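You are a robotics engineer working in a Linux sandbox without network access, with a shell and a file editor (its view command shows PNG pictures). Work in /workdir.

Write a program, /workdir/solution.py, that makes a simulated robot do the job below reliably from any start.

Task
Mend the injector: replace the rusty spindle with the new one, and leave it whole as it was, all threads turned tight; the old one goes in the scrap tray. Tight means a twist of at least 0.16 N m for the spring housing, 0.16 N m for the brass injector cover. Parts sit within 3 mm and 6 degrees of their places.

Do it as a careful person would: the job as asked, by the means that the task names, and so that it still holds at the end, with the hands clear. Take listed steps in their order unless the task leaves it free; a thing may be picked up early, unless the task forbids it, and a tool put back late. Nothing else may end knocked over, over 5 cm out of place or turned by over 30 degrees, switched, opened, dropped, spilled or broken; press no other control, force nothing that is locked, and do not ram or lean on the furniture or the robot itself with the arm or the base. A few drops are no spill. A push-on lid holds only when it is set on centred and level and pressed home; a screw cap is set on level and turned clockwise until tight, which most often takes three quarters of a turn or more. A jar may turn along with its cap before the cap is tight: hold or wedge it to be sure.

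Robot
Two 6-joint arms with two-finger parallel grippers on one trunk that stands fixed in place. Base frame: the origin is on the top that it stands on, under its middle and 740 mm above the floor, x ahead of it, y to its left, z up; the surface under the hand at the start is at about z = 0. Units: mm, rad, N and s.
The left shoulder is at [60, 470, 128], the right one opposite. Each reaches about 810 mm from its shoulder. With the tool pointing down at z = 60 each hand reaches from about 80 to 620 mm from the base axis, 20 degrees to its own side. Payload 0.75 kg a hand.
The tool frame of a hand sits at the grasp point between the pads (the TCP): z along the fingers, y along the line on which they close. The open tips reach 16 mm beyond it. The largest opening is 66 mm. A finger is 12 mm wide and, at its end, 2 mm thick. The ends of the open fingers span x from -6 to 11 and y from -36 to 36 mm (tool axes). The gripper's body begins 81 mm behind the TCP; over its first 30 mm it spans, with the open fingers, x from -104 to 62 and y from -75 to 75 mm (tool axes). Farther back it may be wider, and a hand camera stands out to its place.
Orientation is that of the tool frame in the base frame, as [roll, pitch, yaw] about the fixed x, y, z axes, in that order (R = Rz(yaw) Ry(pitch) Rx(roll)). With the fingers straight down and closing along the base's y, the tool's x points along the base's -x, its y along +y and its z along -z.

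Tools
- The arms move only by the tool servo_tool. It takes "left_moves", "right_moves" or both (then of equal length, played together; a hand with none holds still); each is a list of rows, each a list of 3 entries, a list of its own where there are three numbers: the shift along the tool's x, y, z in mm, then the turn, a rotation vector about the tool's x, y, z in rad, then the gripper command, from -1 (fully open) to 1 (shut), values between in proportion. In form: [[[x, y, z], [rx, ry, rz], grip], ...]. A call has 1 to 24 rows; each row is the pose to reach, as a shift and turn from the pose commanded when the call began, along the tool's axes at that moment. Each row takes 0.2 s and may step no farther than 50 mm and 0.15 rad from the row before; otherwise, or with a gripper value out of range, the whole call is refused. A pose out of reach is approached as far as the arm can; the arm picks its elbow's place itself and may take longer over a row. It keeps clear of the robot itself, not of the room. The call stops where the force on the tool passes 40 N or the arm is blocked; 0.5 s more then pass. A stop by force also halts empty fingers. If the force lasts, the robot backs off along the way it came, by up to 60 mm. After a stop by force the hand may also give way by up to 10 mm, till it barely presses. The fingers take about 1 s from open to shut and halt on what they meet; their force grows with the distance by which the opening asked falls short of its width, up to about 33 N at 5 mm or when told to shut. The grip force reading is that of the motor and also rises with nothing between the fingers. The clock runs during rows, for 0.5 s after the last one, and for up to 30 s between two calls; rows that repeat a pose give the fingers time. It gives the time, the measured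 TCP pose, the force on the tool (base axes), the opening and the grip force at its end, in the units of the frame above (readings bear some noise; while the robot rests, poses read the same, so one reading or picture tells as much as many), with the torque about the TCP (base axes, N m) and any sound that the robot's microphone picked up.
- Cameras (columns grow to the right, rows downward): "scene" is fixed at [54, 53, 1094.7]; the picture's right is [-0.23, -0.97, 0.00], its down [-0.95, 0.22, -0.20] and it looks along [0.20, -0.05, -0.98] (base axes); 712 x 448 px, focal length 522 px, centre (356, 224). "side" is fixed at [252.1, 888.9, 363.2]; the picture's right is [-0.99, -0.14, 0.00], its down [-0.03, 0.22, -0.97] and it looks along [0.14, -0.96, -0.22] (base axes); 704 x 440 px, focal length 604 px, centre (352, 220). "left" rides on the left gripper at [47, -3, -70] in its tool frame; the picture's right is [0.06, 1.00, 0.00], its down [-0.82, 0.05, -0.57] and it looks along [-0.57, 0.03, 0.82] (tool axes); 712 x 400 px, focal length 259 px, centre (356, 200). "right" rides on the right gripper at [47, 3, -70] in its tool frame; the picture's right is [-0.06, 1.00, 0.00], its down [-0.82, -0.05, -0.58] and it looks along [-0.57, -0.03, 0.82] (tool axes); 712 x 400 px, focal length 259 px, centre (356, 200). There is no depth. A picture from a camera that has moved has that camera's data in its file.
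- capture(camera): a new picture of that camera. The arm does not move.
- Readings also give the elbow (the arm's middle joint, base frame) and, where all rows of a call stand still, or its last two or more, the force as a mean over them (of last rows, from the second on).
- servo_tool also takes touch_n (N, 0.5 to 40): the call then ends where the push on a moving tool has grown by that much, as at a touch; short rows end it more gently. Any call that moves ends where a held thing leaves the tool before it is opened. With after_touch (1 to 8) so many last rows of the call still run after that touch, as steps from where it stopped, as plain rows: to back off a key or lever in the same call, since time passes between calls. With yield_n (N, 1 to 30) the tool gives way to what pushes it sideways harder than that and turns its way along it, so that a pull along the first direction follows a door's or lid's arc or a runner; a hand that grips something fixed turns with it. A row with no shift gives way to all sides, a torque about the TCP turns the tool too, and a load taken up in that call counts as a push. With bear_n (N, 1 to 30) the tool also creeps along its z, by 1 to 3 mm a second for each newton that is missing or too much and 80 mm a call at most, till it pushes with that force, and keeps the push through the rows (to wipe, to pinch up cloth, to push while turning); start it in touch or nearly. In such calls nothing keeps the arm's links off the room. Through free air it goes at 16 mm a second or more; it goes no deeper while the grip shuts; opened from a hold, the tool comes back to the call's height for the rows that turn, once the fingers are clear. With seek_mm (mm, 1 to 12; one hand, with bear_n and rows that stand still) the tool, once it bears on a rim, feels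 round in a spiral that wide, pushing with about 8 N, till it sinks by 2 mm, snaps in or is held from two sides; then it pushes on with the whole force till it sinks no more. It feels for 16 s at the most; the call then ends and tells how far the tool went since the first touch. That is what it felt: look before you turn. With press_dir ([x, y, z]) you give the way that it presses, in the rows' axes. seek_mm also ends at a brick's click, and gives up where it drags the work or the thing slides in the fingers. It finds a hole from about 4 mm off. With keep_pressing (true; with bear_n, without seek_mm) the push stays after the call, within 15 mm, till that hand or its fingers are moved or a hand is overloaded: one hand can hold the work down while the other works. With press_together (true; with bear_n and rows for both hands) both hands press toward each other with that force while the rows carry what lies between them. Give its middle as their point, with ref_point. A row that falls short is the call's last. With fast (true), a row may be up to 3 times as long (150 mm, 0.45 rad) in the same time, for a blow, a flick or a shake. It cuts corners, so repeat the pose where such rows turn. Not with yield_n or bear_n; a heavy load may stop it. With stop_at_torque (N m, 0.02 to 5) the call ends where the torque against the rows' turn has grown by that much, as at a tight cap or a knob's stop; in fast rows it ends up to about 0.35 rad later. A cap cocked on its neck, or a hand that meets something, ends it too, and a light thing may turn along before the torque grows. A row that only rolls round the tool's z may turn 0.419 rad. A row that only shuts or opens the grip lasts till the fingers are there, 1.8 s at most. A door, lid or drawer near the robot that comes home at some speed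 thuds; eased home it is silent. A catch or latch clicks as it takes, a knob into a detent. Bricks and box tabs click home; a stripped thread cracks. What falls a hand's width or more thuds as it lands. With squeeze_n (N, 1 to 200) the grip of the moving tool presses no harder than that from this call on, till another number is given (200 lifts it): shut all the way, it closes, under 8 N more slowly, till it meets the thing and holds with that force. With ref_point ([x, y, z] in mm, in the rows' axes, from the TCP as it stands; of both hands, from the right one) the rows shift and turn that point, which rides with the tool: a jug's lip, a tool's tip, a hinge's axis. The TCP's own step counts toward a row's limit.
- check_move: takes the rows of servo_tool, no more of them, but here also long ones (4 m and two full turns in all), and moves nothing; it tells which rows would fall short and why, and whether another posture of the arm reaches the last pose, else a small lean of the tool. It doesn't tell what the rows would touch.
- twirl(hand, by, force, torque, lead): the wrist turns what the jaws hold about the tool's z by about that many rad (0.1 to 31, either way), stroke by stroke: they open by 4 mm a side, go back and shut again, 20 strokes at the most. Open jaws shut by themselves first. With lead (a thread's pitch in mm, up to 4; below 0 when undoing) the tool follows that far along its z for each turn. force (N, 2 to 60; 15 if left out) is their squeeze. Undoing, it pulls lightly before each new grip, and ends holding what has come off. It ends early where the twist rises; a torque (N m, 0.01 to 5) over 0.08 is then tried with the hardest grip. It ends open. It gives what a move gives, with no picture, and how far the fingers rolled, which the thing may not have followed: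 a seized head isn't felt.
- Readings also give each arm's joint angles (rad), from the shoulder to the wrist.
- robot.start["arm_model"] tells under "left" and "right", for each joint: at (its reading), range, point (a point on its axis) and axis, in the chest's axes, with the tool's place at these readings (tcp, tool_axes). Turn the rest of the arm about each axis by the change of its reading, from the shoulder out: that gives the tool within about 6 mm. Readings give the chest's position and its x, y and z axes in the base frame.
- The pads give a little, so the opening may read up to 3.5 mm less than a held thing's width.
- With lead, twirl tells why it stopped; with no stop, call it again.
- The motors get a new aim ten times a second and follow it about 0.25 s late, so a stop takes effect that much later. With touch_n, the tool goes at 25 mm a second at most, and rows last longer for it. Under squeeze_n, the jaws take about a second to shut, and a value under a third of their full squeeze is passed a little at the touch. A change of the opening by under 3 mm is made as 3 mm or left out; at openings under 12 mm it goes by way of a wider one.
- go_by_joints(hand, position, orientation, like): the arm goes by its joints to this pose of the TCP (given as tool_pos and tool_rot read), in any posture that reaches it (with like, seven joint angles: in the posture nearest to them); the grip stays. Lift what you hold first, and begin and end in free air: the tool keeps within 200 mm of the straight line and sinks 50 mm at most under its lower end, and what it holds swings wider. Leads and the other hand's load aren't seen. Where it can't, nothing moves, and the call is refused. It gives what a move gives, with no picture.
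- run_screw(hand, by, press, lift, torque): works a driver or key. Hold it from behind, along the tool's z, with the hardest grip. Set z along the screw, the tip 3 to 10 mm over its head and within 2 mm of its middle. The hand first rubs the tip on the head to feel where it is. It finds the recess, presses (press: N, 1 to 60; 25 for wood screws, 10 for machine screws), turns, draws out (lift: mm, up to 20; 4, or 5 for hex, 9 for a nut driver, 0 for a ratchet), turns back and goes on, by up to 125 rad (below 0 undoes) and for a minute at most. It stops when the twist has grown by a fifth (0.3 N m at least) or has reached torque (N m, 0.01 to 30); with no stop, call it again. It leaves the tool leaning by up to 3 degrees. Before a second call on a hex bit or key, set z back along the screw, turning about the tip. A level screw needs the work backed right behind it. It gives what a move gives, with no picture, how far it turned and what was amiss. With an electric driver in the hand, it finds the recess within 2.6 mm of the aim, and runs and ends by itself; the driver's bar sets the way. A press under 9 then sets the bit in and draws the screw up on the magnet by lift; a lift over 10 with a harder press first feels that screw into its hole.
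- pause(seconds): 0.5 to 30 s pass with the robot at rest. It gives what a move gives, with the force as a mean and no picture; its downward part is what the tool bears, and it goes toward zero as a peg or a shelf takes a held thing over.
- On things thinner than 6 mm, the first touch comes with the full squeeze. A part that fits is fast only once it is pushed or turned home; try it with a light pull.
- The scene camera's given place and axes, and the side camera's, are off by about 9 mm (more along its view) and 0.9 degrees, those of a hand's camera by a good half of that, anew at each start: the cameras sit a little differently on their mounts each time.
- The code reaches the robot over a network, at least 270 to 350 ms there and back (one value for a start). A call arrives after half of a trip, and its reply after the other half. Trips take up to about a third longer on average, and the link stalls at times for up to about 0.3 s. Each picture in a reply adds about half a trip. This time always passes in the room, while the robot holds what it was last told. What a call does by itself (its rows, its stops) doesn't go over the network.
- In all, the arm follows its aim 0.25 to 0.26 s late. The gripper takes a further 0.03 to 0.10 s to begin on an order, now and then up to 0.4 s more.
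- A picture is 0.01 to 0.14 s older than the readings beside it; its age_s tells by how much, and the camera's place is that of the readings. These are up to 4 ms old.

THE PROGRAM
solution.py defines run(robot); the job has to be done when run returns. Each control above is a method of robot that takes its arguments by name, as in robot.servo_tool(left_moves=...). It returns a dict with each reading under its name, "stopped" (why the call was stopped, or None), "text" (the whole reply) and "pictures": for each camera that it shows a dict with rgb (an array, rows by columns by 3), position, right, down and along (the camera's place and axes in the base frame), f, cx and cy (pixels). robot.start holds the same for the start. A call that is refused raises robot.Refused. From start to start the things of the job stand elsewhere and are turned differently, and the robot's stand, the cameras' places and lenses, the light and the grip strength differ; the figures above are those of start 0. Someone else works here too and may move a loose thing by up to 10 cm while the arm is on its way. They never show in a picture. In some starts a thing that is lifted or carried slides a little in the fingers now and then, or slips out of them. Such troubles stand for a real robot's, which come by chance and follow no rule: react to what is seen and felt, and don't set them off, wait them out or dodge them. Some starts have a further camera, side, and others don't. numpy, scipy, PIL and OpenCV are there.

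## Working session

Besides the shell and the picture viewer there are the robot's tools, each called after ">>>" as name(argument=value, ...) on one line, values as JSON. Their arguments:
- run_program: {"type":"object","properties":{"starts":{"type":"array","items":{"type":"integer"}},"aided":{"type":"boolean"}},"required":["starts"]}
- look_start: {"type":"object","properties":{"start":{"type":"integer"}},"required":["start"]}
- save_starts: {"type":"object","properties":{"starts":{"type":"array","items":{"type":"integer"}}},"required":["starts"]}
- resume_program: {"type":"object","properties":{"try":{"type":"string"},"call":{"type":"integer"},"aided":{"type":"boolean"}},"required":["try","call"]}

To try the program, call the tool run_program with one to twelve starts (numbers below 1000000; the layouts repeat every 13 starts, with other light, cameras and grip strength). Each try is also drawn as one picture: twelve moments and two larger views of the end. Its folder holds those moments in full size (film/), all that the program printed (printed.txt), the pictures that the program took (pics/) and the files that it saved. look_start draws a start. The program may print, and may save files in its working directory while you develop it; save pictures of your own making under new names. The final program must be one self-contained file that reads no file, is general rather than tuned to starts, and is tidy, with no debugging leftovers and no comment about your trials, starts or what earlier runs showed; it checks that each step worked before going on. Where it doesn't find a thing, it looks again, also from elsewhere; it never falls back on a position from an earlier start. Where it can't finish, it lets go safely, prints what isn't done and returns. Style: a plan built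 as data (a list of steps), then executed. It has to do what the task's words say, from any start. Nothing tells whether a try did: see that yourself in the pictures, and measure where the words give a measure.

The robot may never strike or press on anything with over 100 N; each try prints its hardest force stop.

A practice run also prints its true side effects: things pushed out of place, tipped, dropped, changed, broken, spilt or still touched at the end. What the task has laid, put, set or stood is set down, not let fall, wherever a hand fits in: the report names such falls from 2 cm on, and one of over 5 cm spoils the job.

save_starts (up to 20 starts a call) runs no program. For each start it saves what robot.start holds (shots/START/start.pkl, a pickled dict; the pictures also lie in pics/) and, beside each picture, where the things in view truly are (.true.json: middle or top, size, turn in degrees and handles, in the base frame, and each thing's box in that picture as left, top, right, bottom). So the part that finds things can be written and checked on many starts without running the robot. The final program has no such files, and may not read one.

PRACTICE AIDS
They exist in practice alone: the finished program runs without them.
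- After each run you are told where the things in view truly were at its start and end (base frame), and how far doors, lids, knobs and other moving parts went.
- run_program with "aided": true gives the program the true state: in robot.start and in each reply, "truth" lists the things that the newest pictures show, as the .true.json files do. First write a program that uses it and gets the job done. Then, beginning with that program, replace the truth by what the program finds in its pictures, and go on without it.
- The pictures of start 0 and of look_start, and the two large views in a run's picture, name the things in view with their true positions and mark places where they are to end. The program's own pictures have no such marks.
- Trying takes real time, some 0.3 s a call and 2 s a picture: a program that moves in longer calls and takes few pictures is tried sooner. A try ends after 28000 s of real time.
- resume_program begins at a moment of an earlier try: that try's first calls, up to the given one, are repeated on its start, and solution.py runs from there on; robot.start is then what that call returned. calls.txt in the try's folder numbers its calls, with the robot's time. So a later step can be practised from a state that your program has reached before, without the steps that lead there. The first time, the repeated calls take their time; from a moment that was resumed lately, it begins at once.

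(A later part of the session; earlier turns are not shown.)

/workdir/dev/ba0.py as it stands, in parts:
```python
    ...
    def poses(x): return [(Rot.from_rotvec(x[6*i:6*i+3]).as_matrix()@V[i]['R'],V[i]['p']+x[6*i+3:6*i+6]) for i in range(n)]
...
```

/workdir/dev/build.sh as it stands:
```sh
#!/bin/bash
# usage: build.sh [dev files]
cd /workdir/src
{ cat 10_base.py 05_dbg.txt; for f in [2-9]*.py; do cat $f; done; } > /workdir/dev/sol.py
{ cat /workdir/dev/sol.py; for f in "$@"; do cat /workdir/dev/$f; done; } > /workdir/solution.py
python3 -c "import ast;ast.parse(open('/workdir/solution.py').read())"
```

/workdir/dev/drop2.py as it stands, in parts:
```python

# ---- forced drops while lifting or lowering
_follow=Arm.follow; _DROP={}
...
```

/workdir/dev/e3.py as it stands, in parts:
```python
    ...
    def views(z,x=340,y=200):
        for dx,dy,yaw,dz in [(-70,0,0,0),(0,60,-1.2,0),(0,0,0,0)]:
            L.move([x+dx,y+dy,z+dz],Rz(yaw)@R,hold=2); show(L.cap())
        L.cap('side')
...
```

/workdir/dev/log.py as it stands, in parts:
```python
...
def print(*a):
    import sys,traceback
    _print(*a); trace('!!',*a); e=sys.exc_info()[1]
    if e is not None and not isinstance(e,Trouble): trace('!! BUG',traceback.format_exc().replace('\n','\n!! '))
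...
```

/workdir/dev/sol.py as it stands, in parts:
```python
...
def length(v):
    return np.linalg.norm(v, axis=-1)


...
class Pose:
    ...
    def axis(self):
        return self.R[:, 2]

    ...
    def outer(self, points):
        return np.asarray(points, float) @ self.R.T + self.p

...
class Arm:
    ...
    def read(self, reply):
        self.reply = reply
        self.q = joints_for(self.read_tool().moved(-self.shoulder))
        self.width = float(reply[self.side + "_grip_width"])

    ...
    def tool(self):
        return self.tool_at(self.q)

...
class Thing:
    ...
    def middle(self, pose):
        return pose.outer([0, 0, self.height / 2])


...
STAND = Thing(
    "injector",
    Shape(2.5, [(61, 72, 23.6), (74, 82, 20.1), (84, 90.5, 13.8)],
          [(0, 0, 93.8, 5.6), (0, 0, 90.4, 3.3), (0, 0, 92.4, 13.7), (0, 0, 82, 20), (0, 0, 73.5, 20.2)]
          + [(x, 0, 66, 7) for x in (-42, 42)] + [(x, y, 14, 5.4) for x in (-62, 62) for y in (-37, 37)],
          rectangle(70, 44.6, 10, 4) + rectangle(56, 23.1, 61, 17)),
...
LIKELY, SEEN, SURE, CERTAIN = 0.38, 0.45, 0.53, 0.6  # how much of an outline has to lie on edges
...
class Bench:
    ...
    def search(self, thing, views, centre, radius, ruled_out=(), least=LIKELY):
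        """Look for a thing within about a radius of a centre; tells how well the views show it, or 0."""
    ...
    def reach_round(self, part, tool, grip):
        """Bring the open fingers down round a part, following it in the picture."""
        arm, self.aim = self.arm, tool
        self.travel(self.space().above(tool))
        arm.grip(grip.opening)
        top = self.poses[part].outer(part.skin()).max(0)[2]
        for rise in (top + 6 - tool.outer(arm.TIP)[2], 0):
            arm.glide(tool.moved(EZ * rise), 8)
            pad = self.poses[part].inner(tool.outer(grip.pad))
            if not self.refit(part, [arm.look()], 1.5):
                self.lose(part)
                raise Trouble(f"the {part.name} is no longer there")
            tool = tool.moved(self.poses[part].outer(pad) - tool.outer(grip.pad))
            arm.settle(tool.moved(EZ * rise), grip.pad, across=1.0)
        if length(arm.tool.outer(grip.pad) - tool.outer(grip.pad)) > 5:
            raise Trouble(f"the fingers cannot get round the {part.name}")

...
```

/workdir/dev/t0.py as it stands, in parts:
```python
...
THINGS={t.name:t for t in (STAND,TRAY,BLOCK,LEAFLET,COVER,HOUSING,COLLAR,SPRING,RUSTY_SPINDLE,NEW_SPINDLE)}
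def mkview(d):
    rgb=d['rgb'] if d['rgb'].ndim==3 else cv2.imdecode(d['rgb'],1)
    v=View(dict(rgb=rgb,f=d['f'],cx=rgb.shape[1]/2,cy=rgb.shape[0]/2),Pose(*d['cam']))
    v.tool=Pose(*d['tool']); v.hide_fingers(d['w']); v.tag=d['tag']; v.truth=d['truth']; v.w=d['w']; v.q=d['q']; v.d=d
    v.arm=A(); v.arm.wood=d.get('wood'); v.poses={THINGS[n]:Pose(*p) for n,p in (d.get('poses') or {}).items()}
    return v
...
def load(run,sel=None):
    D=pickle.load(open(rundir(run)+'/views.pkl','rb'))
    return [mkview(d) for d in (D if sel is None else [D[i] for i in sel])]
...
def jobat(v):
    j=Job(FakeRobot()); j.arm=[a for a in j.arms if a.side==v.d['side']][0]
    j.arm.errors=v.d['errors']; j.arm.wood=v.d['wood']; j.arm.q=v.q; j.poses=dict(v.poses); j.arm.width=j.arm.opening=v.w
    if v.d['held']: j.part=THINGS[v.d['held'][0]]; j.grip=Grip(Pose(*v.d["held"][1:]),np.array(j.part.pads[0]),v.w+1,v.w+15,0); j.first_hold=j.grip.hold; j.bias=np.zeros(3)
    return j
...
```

```bash
cd /workdir/dev; python3 - <<'EOF'
import re,pickle,numpy as np
np.set_printoptions(suppress=True,precision=0)
for run,line in [('023_start25',255),('023_start27',468),('024_start39',607),('027_start64',295),('029_start67',492),('030_start79',255),('033_start84',101),('037_start93',152)]:
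    L=open(f'/workdir/runs/{run}/log.txt',errors='ignore').read().split('\n')
    print('####',run)
    for l in L[line-9:line+1]: 
        if 'notice' not in l: print('  ',l[:150])
    vs=[int(m) for l in L[:line] for m in re.findall(r'\[view (\d+)\]',l)]
    D=pickle.load(open(f'/workdir/runs/{run}/views.pkl','rb'))
    i=vs[-1]
    name=[l for l in L[:line] if l.startswith('closed')][-1].split(' |')[0][7:].rsplit(' ',1)[0]
    for k in range(i-1,i+6): print('    ',k,D[k]['clock'],D[k]['tool'][0],D[k]['truth'].get(name,{}).get('centre'),D[k]['truth'].get(name,{}).get('tilt'))
EOF
```

```text
#### 023_start25
   refit new spindle [185.13  45.85  14.38] [-0.33  0.09  0.05] 0.65 279
   closed new spindle 18.50 | true [-193. -144.   10.] tilt 98
      [view 78]
   measure new spindle [38.97 -0.8   3.54] [-0.25 -0.2   0.  ] [0.58, 0.53, 0.57, 0.61] 223
   bias new spindle [ 0.11 -0.01 -0.19] [ 0.27 -1.55 -0.02]
      [view 79]
   measure new spindle [38.8  -0.9   3.29] [-0.21  0.45  0.  ] [0.64, 0.64, 0.63, 0.65] 223
      ~reply 663.20 stopped in row 7 (left hand): the held thing left the tool; the commanded pose is now the measured one ['heard: thud', 'stopped in ro
   !! Trouble in the step 'fit the new spindle': the left arm was stopped: stopped in row 7 (left hand): the held thing left the tool; the commanded pose
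   == fit the new spindle 1 663.20
     78 650.7 [148.  53.  22.] [147.0, 56.0, 10.0] 98
     79 655.4 [148.  54. 121.] [147.0, 58.0, 108.0] 98
     80 672.1 [325. 159. 187.] [370.0, 321.0, 10.0] 99
     81 675.7 [398. 319. 177.] [370.0, 321.0, 10.0] 99
     82 679.9 [166. 421. 218.] [370.0, 321.0, 10.0] 99
     83 685.0 [237. 162. 188.] [370.0, 321.0, 10.0] 99
     84 693.4 [322.  94. 185.] [370.0, 321.0, 10.0] 99
#### 023_start27
   refit brass injector cover [222.32 426.45  -0.25] [ 0.52 -0.07 -0.16] 0.72 227
      [view 137]
   refit brass injector cover [222.87 426.34  -0.24] [ 0.55 -0.11  0.01] 0.73 208
   closed brass injector cover 46.90 | true [-21. 237.  40.] tilt 0
      [view 138]
   measure brass injector cover [-1.74  0.13 63.57] [-0.27 -0.85  0.  ] [0.77, 0.77, 0.76, 0.76] 159
   bias brass injector cover [ 0.08 -0.   -0.16] [-0.52  0.25 -0.47]
      ~reply 1116.70 stopped in row 8 (left hand): the held thing left the tool; the commanded pose is now the measured one ['stopped in row 8 (left hand
   !! Trouble in the step 'fit the cover': the left arm was stopped: stopped in row 8 (left hand): the held thing left the tool; the commanded pose is no
   == fit the cover 1 1116.70
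     137 1109.2 [224. 425.  64.] [219.0, 437.0, 40.0] 0
     138 1113.2 [222. 427.  63.] [219.0, 437.0, 40.0] 0
     139 1129.5 [301. 471. 183.] [217.0, 437.0, 40.0] 0
     140 1133.1 [285. 645. 177.] [217.0, 437.0, 40.0] 0
     141 1138.9 [223. 429. 188.] [217.0, 437.0, 40.0] 0
     142 1146.2 [270. 349. 184.] [217.0, 437.0, 40.0] 0
     143 1153.6 [221. 422. 117.] [217.0, 437.0, 40.0] 0
#### 024_start39
   refit brass injector cover [479.09 254.49  -0.26] [ 0.39  0.12 -0.2 ] 0.80 228
      [view 259]
   refit brass injector cover [479.33 254.51  -0.42] [ 0.24  0.02 -0.16] 0.72 213
   closed brass injector cover 46.80 | true [132.  48.  40.] tilt 0
      [view 260]
   measure brass injector cover [-0.65  0.06 62.9 ] [-0.02 -0.29  0.  ] [0.75, 0.75, 0.75, 0.75, 0.65] 152
   bias brass injector cover [ 0.16 -0.01 -0.33] [-0.55 -0.37 -0.67]
      ~reply 1880.30 stopped in row 10 (left hand): the held thing left the tool; the commanded pose is now the measured one ['stopped in row 10 (left ha
   !! Trouble in the step 'fit the collar': the left arm was stopped: stopped in row 10 (left hand): the held thing left the tool; the commanded pose is 
   == fit the collar 4 1880.30
     259 1873.5 [479. 254.  62.] [472.0, 248.0, 40.0] 0
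     260 1876.1 [479. 254.  62.] [472.0, 248.0, 40.0] 0
     261 1892.8 [468. 268. 115.] [469.0, 249.0, 40.0] 0
     262 1898.3 [465. 271. 117.] [469.0, 249.0, 40.0] 0
     263 1906.0 [469. 266. 120.] [469.0, 249.0, 40.0] 0
     264 1913.0 [307. 106. 183.] [469.0, 249.0, 40.0] 0
     265 1918.3 [466. 269. 182.] [469.0, 249.0, 40.0] 0
#### 027_start64
   refit new spindle [471.79 162.45  15.79] [-0.18  0.42  0.11] 0.70 308
      [view 92]
   refit new spindle [471.72 162.4   15.9 ] [-0.07 -0.05  0.1 ] 0.70 286
   closed new spindle 8.90 | true [131.   3.  10.] tilt 98
      [view 93]
   measure new spindle [-44.49   0.73  38.54] [-0.03  0.12 -0.05] [0.69, 0.69, 0.43, 0.69, 0.69, 0.69] 147
   bias new spindle [-0.82  0.03  1.26] [-1.59  0.42  0.75]
      ~reply 807.70 stopped in row 1 (left hand): the held thing left the tool; the commanded pose is now the measured one ['heard: thud', 'stopped in ro
   !! Trouble in the step 'fit the new spindle': the left arm was stopped: stopped in row 1 (left hand): the held thing left the tool; the commanded pose
   == fit the new spindle 1 807.70
     92 791.0 [472. 219.  21.] [469.0, 202.0, 10.0] 98
     93 801.9 [473. 223.  19.] [471.0, 203.0, 10.0] 98
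     94 816.7 [471. 433. 183.] [451.0, 287.0, 10.0] 99
     95 821.5 [472. 210. 193.] [451.0, 287.0, 10.0] 99
     96 825.1 [278. 319. 182.] [451.0, 287.0, 10.0] 99
     97 829.8 [313.  45. 175.] [451.0, 287.0, 10.0] 99
     98 838.5 [467. 237. 103.] [451.0, 287.0, 10.0] 99
#### 029_start67
   closed brass injector cover 46.60 | true [128.  59.  40.] tilt 0
      [view 138]
   measure brass injector cover [-0.88  1.28 63.99] [-0.3  -0.24 -0.  ] [0.75, 0.75, 0.75, 0.75, 0.75, 0.75] 158
   bias brass injector cover [-0.04  0.    0.08] [-1.   0.2 -0.4]
      [view 139]
   measure brass injector cover [-0.85  0.91 63.93] [ 0.29 -0.11  0.  ] [0.78, 0.78, 0.78, 0.78, 0.78, 0.78] 158
      ~moved 1180.60 leaflet [436.0, 284.0, 133.0] -> [454.0, 287.0, 133.0] 0 tool [246.47 251.29 209.69]
      ~reply 1180.60 stopped in row 5 (left hand): the held thing left the tool; the commanded pose is now the measured one ['heard: thud', 'stopped in r
   !! Trouble in the step 'fit the cover': the left arm was stopped: stopped in row 5 (left hand): the held thing left the tool; the commanded pose is no
   == fit the cover 1 1180.60
     138 1172.8 [275. 263.  63.] [268.0, 259.0, 40.0] 0
     139 1177.5 [274. 264. 163.] [267.0, 260.0, 140.0] 1
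     140 1192.4 [334. 227. 186.] [162.0, 365.0, 24.0] 90
     141 1197.9 [308. 467. 180.] [162.0, 365.0, 24.0] 90
     142 1203.2 [251. 250. 188.] [162.0, 365.0, 24.0] 90
     143 1210.5 [249. 161. 182.] [162.0, 365.0, 24.0] 90
     144 1216.1 [166. 337. 116.] [162.0, 365.0, 24.0] 90
#### 030_start79
   refit new spindle [261.22 114.14   0.79] [ 0.14  0.25 -0.01] 0.76 261
      [view 77]
   refit new spindle [261.04 114.18   0.8 ] [-0.17  0.04  0.01] 0.81 262
   closed new spindle 8.60 | true [ 28. -74.  37.] tilt 0
      [view 78]
   measure new spindle [ 1.29  0.35 64.81] [ 0.04 -0.3  -0.  ] [0.78, 0.78, 0.79, 0.79, 0.78, 0.78] 129
   bias new spindle [-0.31  0.02  0.69] [-1.48  0.35  0.15]
      ~reply 645.60 stopped in row 11 (left hand): the held thing left the tool; the commanded pose is now the measured one ['stopped in row 11 (left han
   !! Trouble in the step 'fit the new spindle': the left arm was stopped: stopped in row 11 (left hand): the held thing left the tool; the commanded pos
   == fit the new spindle 1 645.60
     77 639.4 [262. 112.  66.] [268.0, 126.0, 38.0] 0
     78 641.6 [262. 112.  65.] [268.0, 126.0, 37.0] 0
     79 654.8 [347. 138. 187.] [228.0, 84.0, 10.0] 99
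     80 657.5 [263. 115. 184.] [228.0, 84.0, 10.0] 99
     81 663.0 [260. 116. 186.] [228.0, 84.0, 10.0] 99
     82 670.6 [260. 113. 188.] [228.0, 84.0, 10.0] 99
     83 676.7 [224.  28. 115.] [228.0, 84.0, 10.0] 99
#### 033_start84
   stroke 14.94 None 0.02 [236.24 197.32 140.72]
   closed brass injector cover 46.70 | true [  0.   0. 118.] tilt 0
   stroke 17.92 None 0.06 [236.45 197.5  140.94]
   closed brass injector cover 47.60 | true [  0.   0. 119.] tilt 0
   stroke 20.91 None 0.06 [236.94 198.31 141.73]
      ~moved 311.60 brass injector cover [241.0, 201.0, 119.0] -> [239.0, 202.0, 133.0] 2 tool [235.56 199.52 154.96]
   pull [-1.38  1.22 13.23]
      ~reply 314.30 stopped in row 7 (left hand): the held thing left the tool; the commanded pose is now the measured one ['stopped in row 7 (left hand)
   !! Trouble in the step 'unscrew the cover and set it aside': the left arm was stopped: stopped in row 7 (left hand): the held thing left the tool; the
   == unscrew the cover and set it aside 1 314.30
     36 238.4 [238. 198. 172.] [240.0, 200.0, 114.0] 0
     37 241.2 [239. 197. 134.] [240.0, 200.0, 114.0] 0
     38 322.2 [213. 117. 186.] [240.0, 200.0, 119.0] 0
     39 329.6 [235. 202. 186.] [240.0, 200.0, 119.0] 0
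     40 334.8 [396. 362. 179.] [240.0, 200.0, 119.0] 0
     41 338.8 [322. 179. 183.] [240.0, 200.0, 119.0] 0
     42 343.9 [256. 189. 192.] [240.0, 200.0, 119.0] 0
#### 037_start93
   refit bronze spring collar [148.54 202.12 130.67] [ 0.2   0.03 -0.03] 0.86 155
      [view 45]
   refit bronze spring collar [148.63 202.08 130.61] [ 0.09 -0.04 -0.06] 0.89 155
   closed bronze spring collar 19.40 | true [  0.  -1. 136.] tilt 0
      [view 46]
   measure bronze spring collar [ 3.02 -0.72 19.56] [ 0.03  0.84 -0.  ] [0.89, 0.89, 0.89, 0.89, 0.89, 0.89] 114
   bias bronze spring collar [-0.32  0.03  0.61] [-0.1  -1.69  0.82]
      ~reply 416.10 stopped in row 6 (left hand): the held thing left the tool; the commanded pose is now the measured one ['stopped in row 6 (left hand)
   !! Trouble in the step 'set the collar aside': the left arm was stopped: stopped in row 6 (left hand): the held thing left the tool; the commanded pos
   == set the collar aside 1 416.10
     45 407.1 [153. 200. 152.] [140.0, 200.0, 136.0] 0
     46 413.0 [151. 200. 150.] [140.0, 199.0, 136.0] 0
     47 423.5 [148. 203. 186.] [139.0, 198.0, 139.0] 25
     48 428.0 [226. 243. 188.] [139.0, 198.0, 139.0] 25
     49 430.9 [308. 358. 181.] [139.0, 198.0, 139.0] 25
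     50 435.5 [226. 158. 183.] [139.0, 198.0, 139.0] 25
     51 441.0 [295. 291. 114.] [139.0, 198.0, 139.0] 25
```

```bash
cd /workdir; cp -r src src_v5; cd dev; cat > t35.py <<'EOF'
# search on the first sweep after each loss
from t0 import *
import glob,re,os
sol.trace=lambda *a:None
cv2.setNumThreads(1)
runs=sys.argv[1:]
for run in [os.path.basename(d) for r in runs for d in sorted(glob.glob('/workdir/runs/'+r+'*'))]:
    if not os.path.exists(f'/workdir/runs/{run}/views.pkl'): continue
    D=pickle.load(open(f'/workdir/runs/{run}/views.pkl','rb'))
    L=open(f'/workdir/runs/{run}/log.txt',errors='ignore').read().split('\n')
    for n,l in enumerate(L):
        if not (l.startswith('!!') and ('forced drop' in l or 'held thing left' in l or 'no longer there' in l)): continue
        ids=[];name=None
        for m in L[n+1:]:
            if '[view' in m: ids.append(int(re.findall(r'\d+',m)[0]))
            if m.startswith('search'): name=m[7:m.index(' [')]; break
            if m.startswith('!!'): break
        if name not in THINGS or len(ids)!=4 or not isinstance(THINGS[name],Part): continue
        V=[mkview(D[i]) for i in ids]; j=jobat(V[-1]); part=THINGS[name]
        T=V[-1].truth; 
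        if name not in T or STAND not in j.poses: continue
        off=j.poses[STAND].p-T['axis']; true=np.array(T[name]['centre'])+off*[1,1,0]
        # centre: where the views aim
        A=sum(np.eye(3)-np.outer(v.tool.axis,v.tool.axis) for v in V); b=sum((np.eye(3)-np.outer(v.tool.axis,v.tool.axis))@v.tool.p for v in V)
        c=np.linalg.lstsq(A,b,rcond=None)[0]
        j.poses.pop(part,None); j.last_seen[part]=c; t=time.time()
        m=j.search(part,V,c*[1,1,0],170,least=0.01)
        p=j.poses.get(part)
        err=length(part.middle(p)-true) if p else -1
        print(f"{run} {ids[0]:4d} {name[:14]:14s} merit {m:.2f} err {err:5.1f} tilt {np.degrees(np.arccos(p.axis[2])) if p else -1:4.0f}/{T[name]['tilt']:3d} true {np.array(T[name]['centre'])-T['axis']} d {length((true-c)[:2]):.0f} {time.time()-t:.1f}s",'FALSE' if m>LIKELY and err>8 else 'miss' if m<=LIKELY else '',flush=True)
EOF
./build.sh log.py; (python3 t35.py 024 027 > /tmp/old_a.txt &  python3 t35.py 037 033 029 030 023 > /tmp/old_b.txt; wait); cat /tmp/old_a.txt /tmp/old_b.txt
```

```text
024_start33   47 bronze spring  merit 0.53 err  97.7 tilt   88/180 true [101. 102.   6.] d 130 3.1s FALSE
024_start33   85 new spindle    merit 0.57 err   1.5 tilt   98/ 99 true [-66. 120.  10.] d 141 5.0s 
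024_start34   30 brass injector merit 0.71 err   1.1 tilt   89/ 90 true [87. 94. 24.] d 68 3.0s 
024_start34   98 blue pressure  merit 0.70 err   1.0 tilt   87/ 90 true [  70. -120.   10.] d 124 2.0s 
024_start34  125 bronze spring  merit 0.76 err   0.6 tilt    0/  0 true [ 59. 160.   6.] d 2 2.8s 
024_start34  154 bronze spring  merit 0.82 err   0.8 tilt    0/  0 true [ 57. 157.   6.] d 17 2.7s 
024_start34  249 bronze spring  merit 0.42 err 348.0 tilt   87/  0 true [ 57. 157.   6.] d 400 3.9s FALSE
024_start35   80 new spindle    merit 0.70 err   0.6 tilt    0/  0 true [ -68. -118.   38.] d 1 4.4s 
024_start35  154 brass injector merit 0.72 err   0.8 tilt   89/ 90 true [ -47. -137.   24.] d 150 3.7s 
024_start36   30 brass injector merit 0.76 err   1.5 tilt   89/ 90 true [ 184. -111.   24.] d 49 4.2s 
024_start36   52 bronze spring  merit 0.40 err  35.4 tilt   90/180 true [206.   2.   6.] d 188 3.1s FALSE
024_start36  176 blue pressure  merit 0.65 err   2.9 tilt   91/ 90 true [ 130. -144.   10.] d 153 2.2s 
024_start38   38 brass injector merit 0.25 err  64.2 tilt   89/ 90 true [  20. -236.   23.] d 246 3.9s miss
024_start38  141 bronze spring  merit 0.36 err   8.8 tilt   92/180 true [-195.   34.    6.] d 194 3.6s miss
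024_start39   47 bronze spring  merit 0.59 err   2.1 tilt   90/ 90 true [100. 143.  11.] d 6 3.1s 
024_start39   61 blue pressure  merit 0.71 err   0.8 tilt   92/ 90 true [73. 67. 10.] d 76 2.5s 
024_start39   90 new spindle    merit 0.61 err   1.2 tilt  100/103 true [-31. -80.  13.] d 21 4.7s 
024_start40  146 spring housing merit 0.57 err   4.2 tilt  180/180 true [ -81. -110.   32.] d 136 3.7s 
024_start41   30 brass injector merit 0.39 err 205.0 tilt   92/ 90 true [191.  -5.  23.] d 176 4.5s FALSE
024_start41   82 blue pressure  merit 0.66 err   1.6 tilt   91/ 90 true [174. -77.  10.] d 29 2.1s 
024_start41   99 rusty spindle  merit 0.70 err   3.1 tilt   98/ 98 true [  72. -254.   14.] d 28 4.9s 
024_start41  113 new spindle    merit 0.59 err   1.2 tilt   99/ 99 true [ 94. -52.  10.] d 104 5.0s 
024_start41  212 bronze spring  merit 0.36 err  46.6 tilt   88/  0 true [115. -85.   6.] d 42 3.3s miss
024_start41  223 bronze spring  merit 0.34 err  55.9 tilt   90/  0 true [115. -85.   6.] d 58 3.4s miss
024_start42   30 brass injector merit 0.65 err   6.0 tilt   90/ 90 true [ 60. 135.  24.] d 89 4.2s 
024_start42   76 rusty spindle  merit 0.60 err   8.2 tilt  100/ 99 true [  77. -203.   14.] d 41 4.0s FALSE
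024_start42  103 blue pressure  merit 0.65 err   5.5 tilt   92/ 90 true [153. -81.  10.] d 47 2.0s 
027_start54   38 spring housing merit 0.65 err   2.7 tilt   89/ 90 true [181. -81.  18.] d 61 4.1s 
027_start54  125 spring housing merit 0.63 err   1.3 tilt   90/ 90 true [157.   7.  18.] d 65 3.7s 
027_start54  170 brass injector merit 0.79 err   3.0 tilt   90/ 90 true [ 173. -150.   24.] d 203 3.7s 
027_start55   47 bronze spring  merit 0.61 err 144.6 tilt   89/ 90 true [ 1. 57. 22.] d 9 3.1s FALSE
027_start55  103 blue pressure  merit 0.66 err   5.8 tilt   91/ 90 true [131. 108.  10.] d 38 2.0s 
027_start57   80 new spindle    merit 0.28 err 198.3 tilt   98/  0 true [-11. -27. 100.] d 1 4.3s miss
027_start59   56 blue pressure  merit 0.71 err   1.7 tilt   89/ 90 true [233. 203.  10.] d 103 2.0s 
027_start59   99 blue pressure  merit 0.76 err   2.4 tilt    0/180 true [222. 208.  13.] d 47 1.5s 
027_start61   38 spring housing merit 0.40 err   6.7 tilt   89/ 96 true [ 61. -33.  21.] d 169 3.5s 
027_start61   65 bronze spring  merit 0.49 err 271.0 tilt   94/ 90 true [126.   5.  10.] d 117 3.0s FALSE
027_start61   92 rusty spindle  merit 0.37 err  13.8 tilt   99/115 true [  59. -201.   24.] d 38 4.1s miss
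027_start61  194 rusty spindle  merit 0.25 err 223.4 tilt    0/115 true [  59. -201.   24.] d 209 4.4s miss
027_start62   68 rusty spindle  merit 0.69 err   2.2 tilt   99/ 99 true [  92. -226.   14.] d 14 4.9s 
027_start62   96 blue pressure  merit 0.73 err   1.8 tilt   88/ 90 true [107. -99.  10.] d 129 1.5s 
027_start62  157 spring housing merit 0.68 err   0.4 tilt    0/  0 true [  0.   0. 121.] d 8 2.7s 
027_start63   56 blue pressure  merit 0.14 err  34.4 tilt   91/180 true [-6. 21. 25.] d 62 1.3s miss
027_start64   65 blue pressure  merit 0.66 err   2.1 tilt   88/ 90 true [-163.   53.   10.] d 118 1.4s 
027_start64   94 new spindle    merit 0.58 err   1.0 tilt  100/ 99 true [111.  87.  10.] d 80 2.9s 
037_start84   39 brass injector merit 0.66 err   0.3 tilt    0/  0 true [  0.   0. 119.] d 3 4.3s 
037_start84   62 spring housing merit 0.68 err   0.3 tilt    0/  0 true [  0.   0. 121.] d 4 4.6s 
037_start84  178 brass injector merit 0.69 err   2.1 tilt    0/  0 true [ 96. 174.  40.] d 6 4.2s 
037_start90   39 brass injector merit 0.69 err   0.5 tilt    0/  0 true [  0.   0. 119.] d 3 4.3s 
037_start90   62 spring housing merit 0.65 err   0.2 tilt    0/  0 true [  0.   0. 121.] d 1 4.4s 
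037_start90  120 new spindle    merit 0.32 err 162.7 tilt   98/ 99 true [192.   4.  10.] d 192 4.8s miss
037_start90  162 blue pressure  merit 0.70 err   1.0 tilt    0/  0 true [  0.   0. 118.] d 1 2.9s 
037_start90  179 bronze spring  merit 0.73 err   1.6 tilt    0/  0 true [ 88. 169.   6.] d 2 2.8s 
037_start91   30 brass injector merit 0.68 err   0.4 tilt    0/  0 true [  0.   0. 119.] d 5 5.0s 
037_start91   53 spring housing merit 0.30 err 168.1 tilt    0/ 31 true [ -8.  11. 146.] d 10 4.4s miss
037_start92   49 bronze spring  merit 0.75 err   4.3 tilt    0/  0 true [-98.  70.   6.] d 7 3.4s 
037_start92   72 rusty spindle  merit 0.72 err   0.6 tilt    0/  0 true [  0.   0. 102.] d 3 4.7s 
037_start92   87 rusty spindle  merit 0.29 err 212.6 tilt   99/ 99 true [  28. -271.   10.] d 246 5.2s miss
037_start92  163 bronze spring  merit 0.76 err   3.8 tilt    0/  0 true [-83.  66.   6.] d 12 3.1s 
037_start92  211 brass injector merit 0.69 err   4.9 tilt    0/  0 true [  4. 150.  40.] d 8 3.9s 
037_start93   47 bronze spring  merit 0.41 err   5.9 tilt    0/ 25 true [ -1.  -2. 139.] d 4 3.1s 
037_start93  130 blue pressure  merit 0.71 err   0.8 tilt    0/  0 true [  0.   1. 118.] d 4 2.9s 
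037_start93  155 rusty spindle  merit 0.55 err   3.2 tilt  102/110 true [ 125. -254.   21.] d 57 5.1s 
037_start93  229 brass injector merit 0.72 err   1.0 tilt    0/  0 true [129.  60.  40.] d 4 4.1s 
037_start94   66 rusty spindle  merit 0.29 err  57.0 tilt   99/112 true [ 117. -272.   22.] d 105 4.6s miss
037_start94  464 blue pressure  merit 0.72 err   1.1 tilt    0/  0 true [  0.  -1. 118.] d 1 2.8s 
037_start94  481 bronze spring  merit 0.74 err   4.6 tilt    0/  0 true [-26. 134.   6.] d 20 3.5s 
037_start95   95 blue pressure  merit 0.82 err   0.2 tilt    0/  0 true [ 79. -65.  13.] d 2 2.2s 
037_start95  107 blue pressure  merit 0.82 err   0.9 tilt    0/  0 true [ 67. -27.  13.] d 42 2.2s 
037_start96   30 brass injector merit 0.66 err   0.3 tilt    0/  0 true [  0.   0. 119.] d 5 4.2s 
037_start96   62 bronze spring  merit 0.46 err 181.4 tilt   88/ 29 true [  3.   0. 140.] d 5 3.6s FALSE
037_start96  158 rusty spindle  merit 0.70 err   0.4 tilt    0/  0 true [  0.   0. 102.] d 1 4.6s 
033_start84   38 brass injector merit 0.65 err   0.3 tilt    0/  0 true [  0.   0. 119.] d 4 4.7s 
033_start84   51 brass injector merit 0.65 err   0.4 tilt    0/  0 true [  0.   0. 119.] d 4 4.4s 
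033_start85   90 blue pressure  merit 0.69 err   3.3 tilt    0/  0 true [275. 327.  13.] d 88 1.6s 
029_start67  140 brass injector merit 0.66 err   2.8 tilt   90/ 90 true [ 22. 165.  24.] d 144 3.7s 
030_start79   79 new spindle    merit 0.58 err   3.5 tilt   99/ 99 true [ -12. -116.   10.] d 56 4.7s 
030_start79  113 blue pressure  merit 0.75 err   3.2 tilt    0/  0 true [-65. 105.  13.] d 69 2.2s 
023_start25   80 new spindle    merit 0.45 err   1.3 tilt  100/ 99 true [ 30. 121.  10.] d 207 4.0s 
023_start27  139 brass injector merit 0.59 err   6.9 tilt    0/  0 true [-23. 237.  40.] d 12 3.8s 
023_start31  103 bronze spring  merit 0.72 err   7.4 tilt    0/  0 true [ 175. -149.    6.] d 86 2.8s 
023_start37  119 bronze spring  merit 0.77 err   0.6 tilt    0/  0 true [-127.   60.    6.] d 63 2.6s 
```

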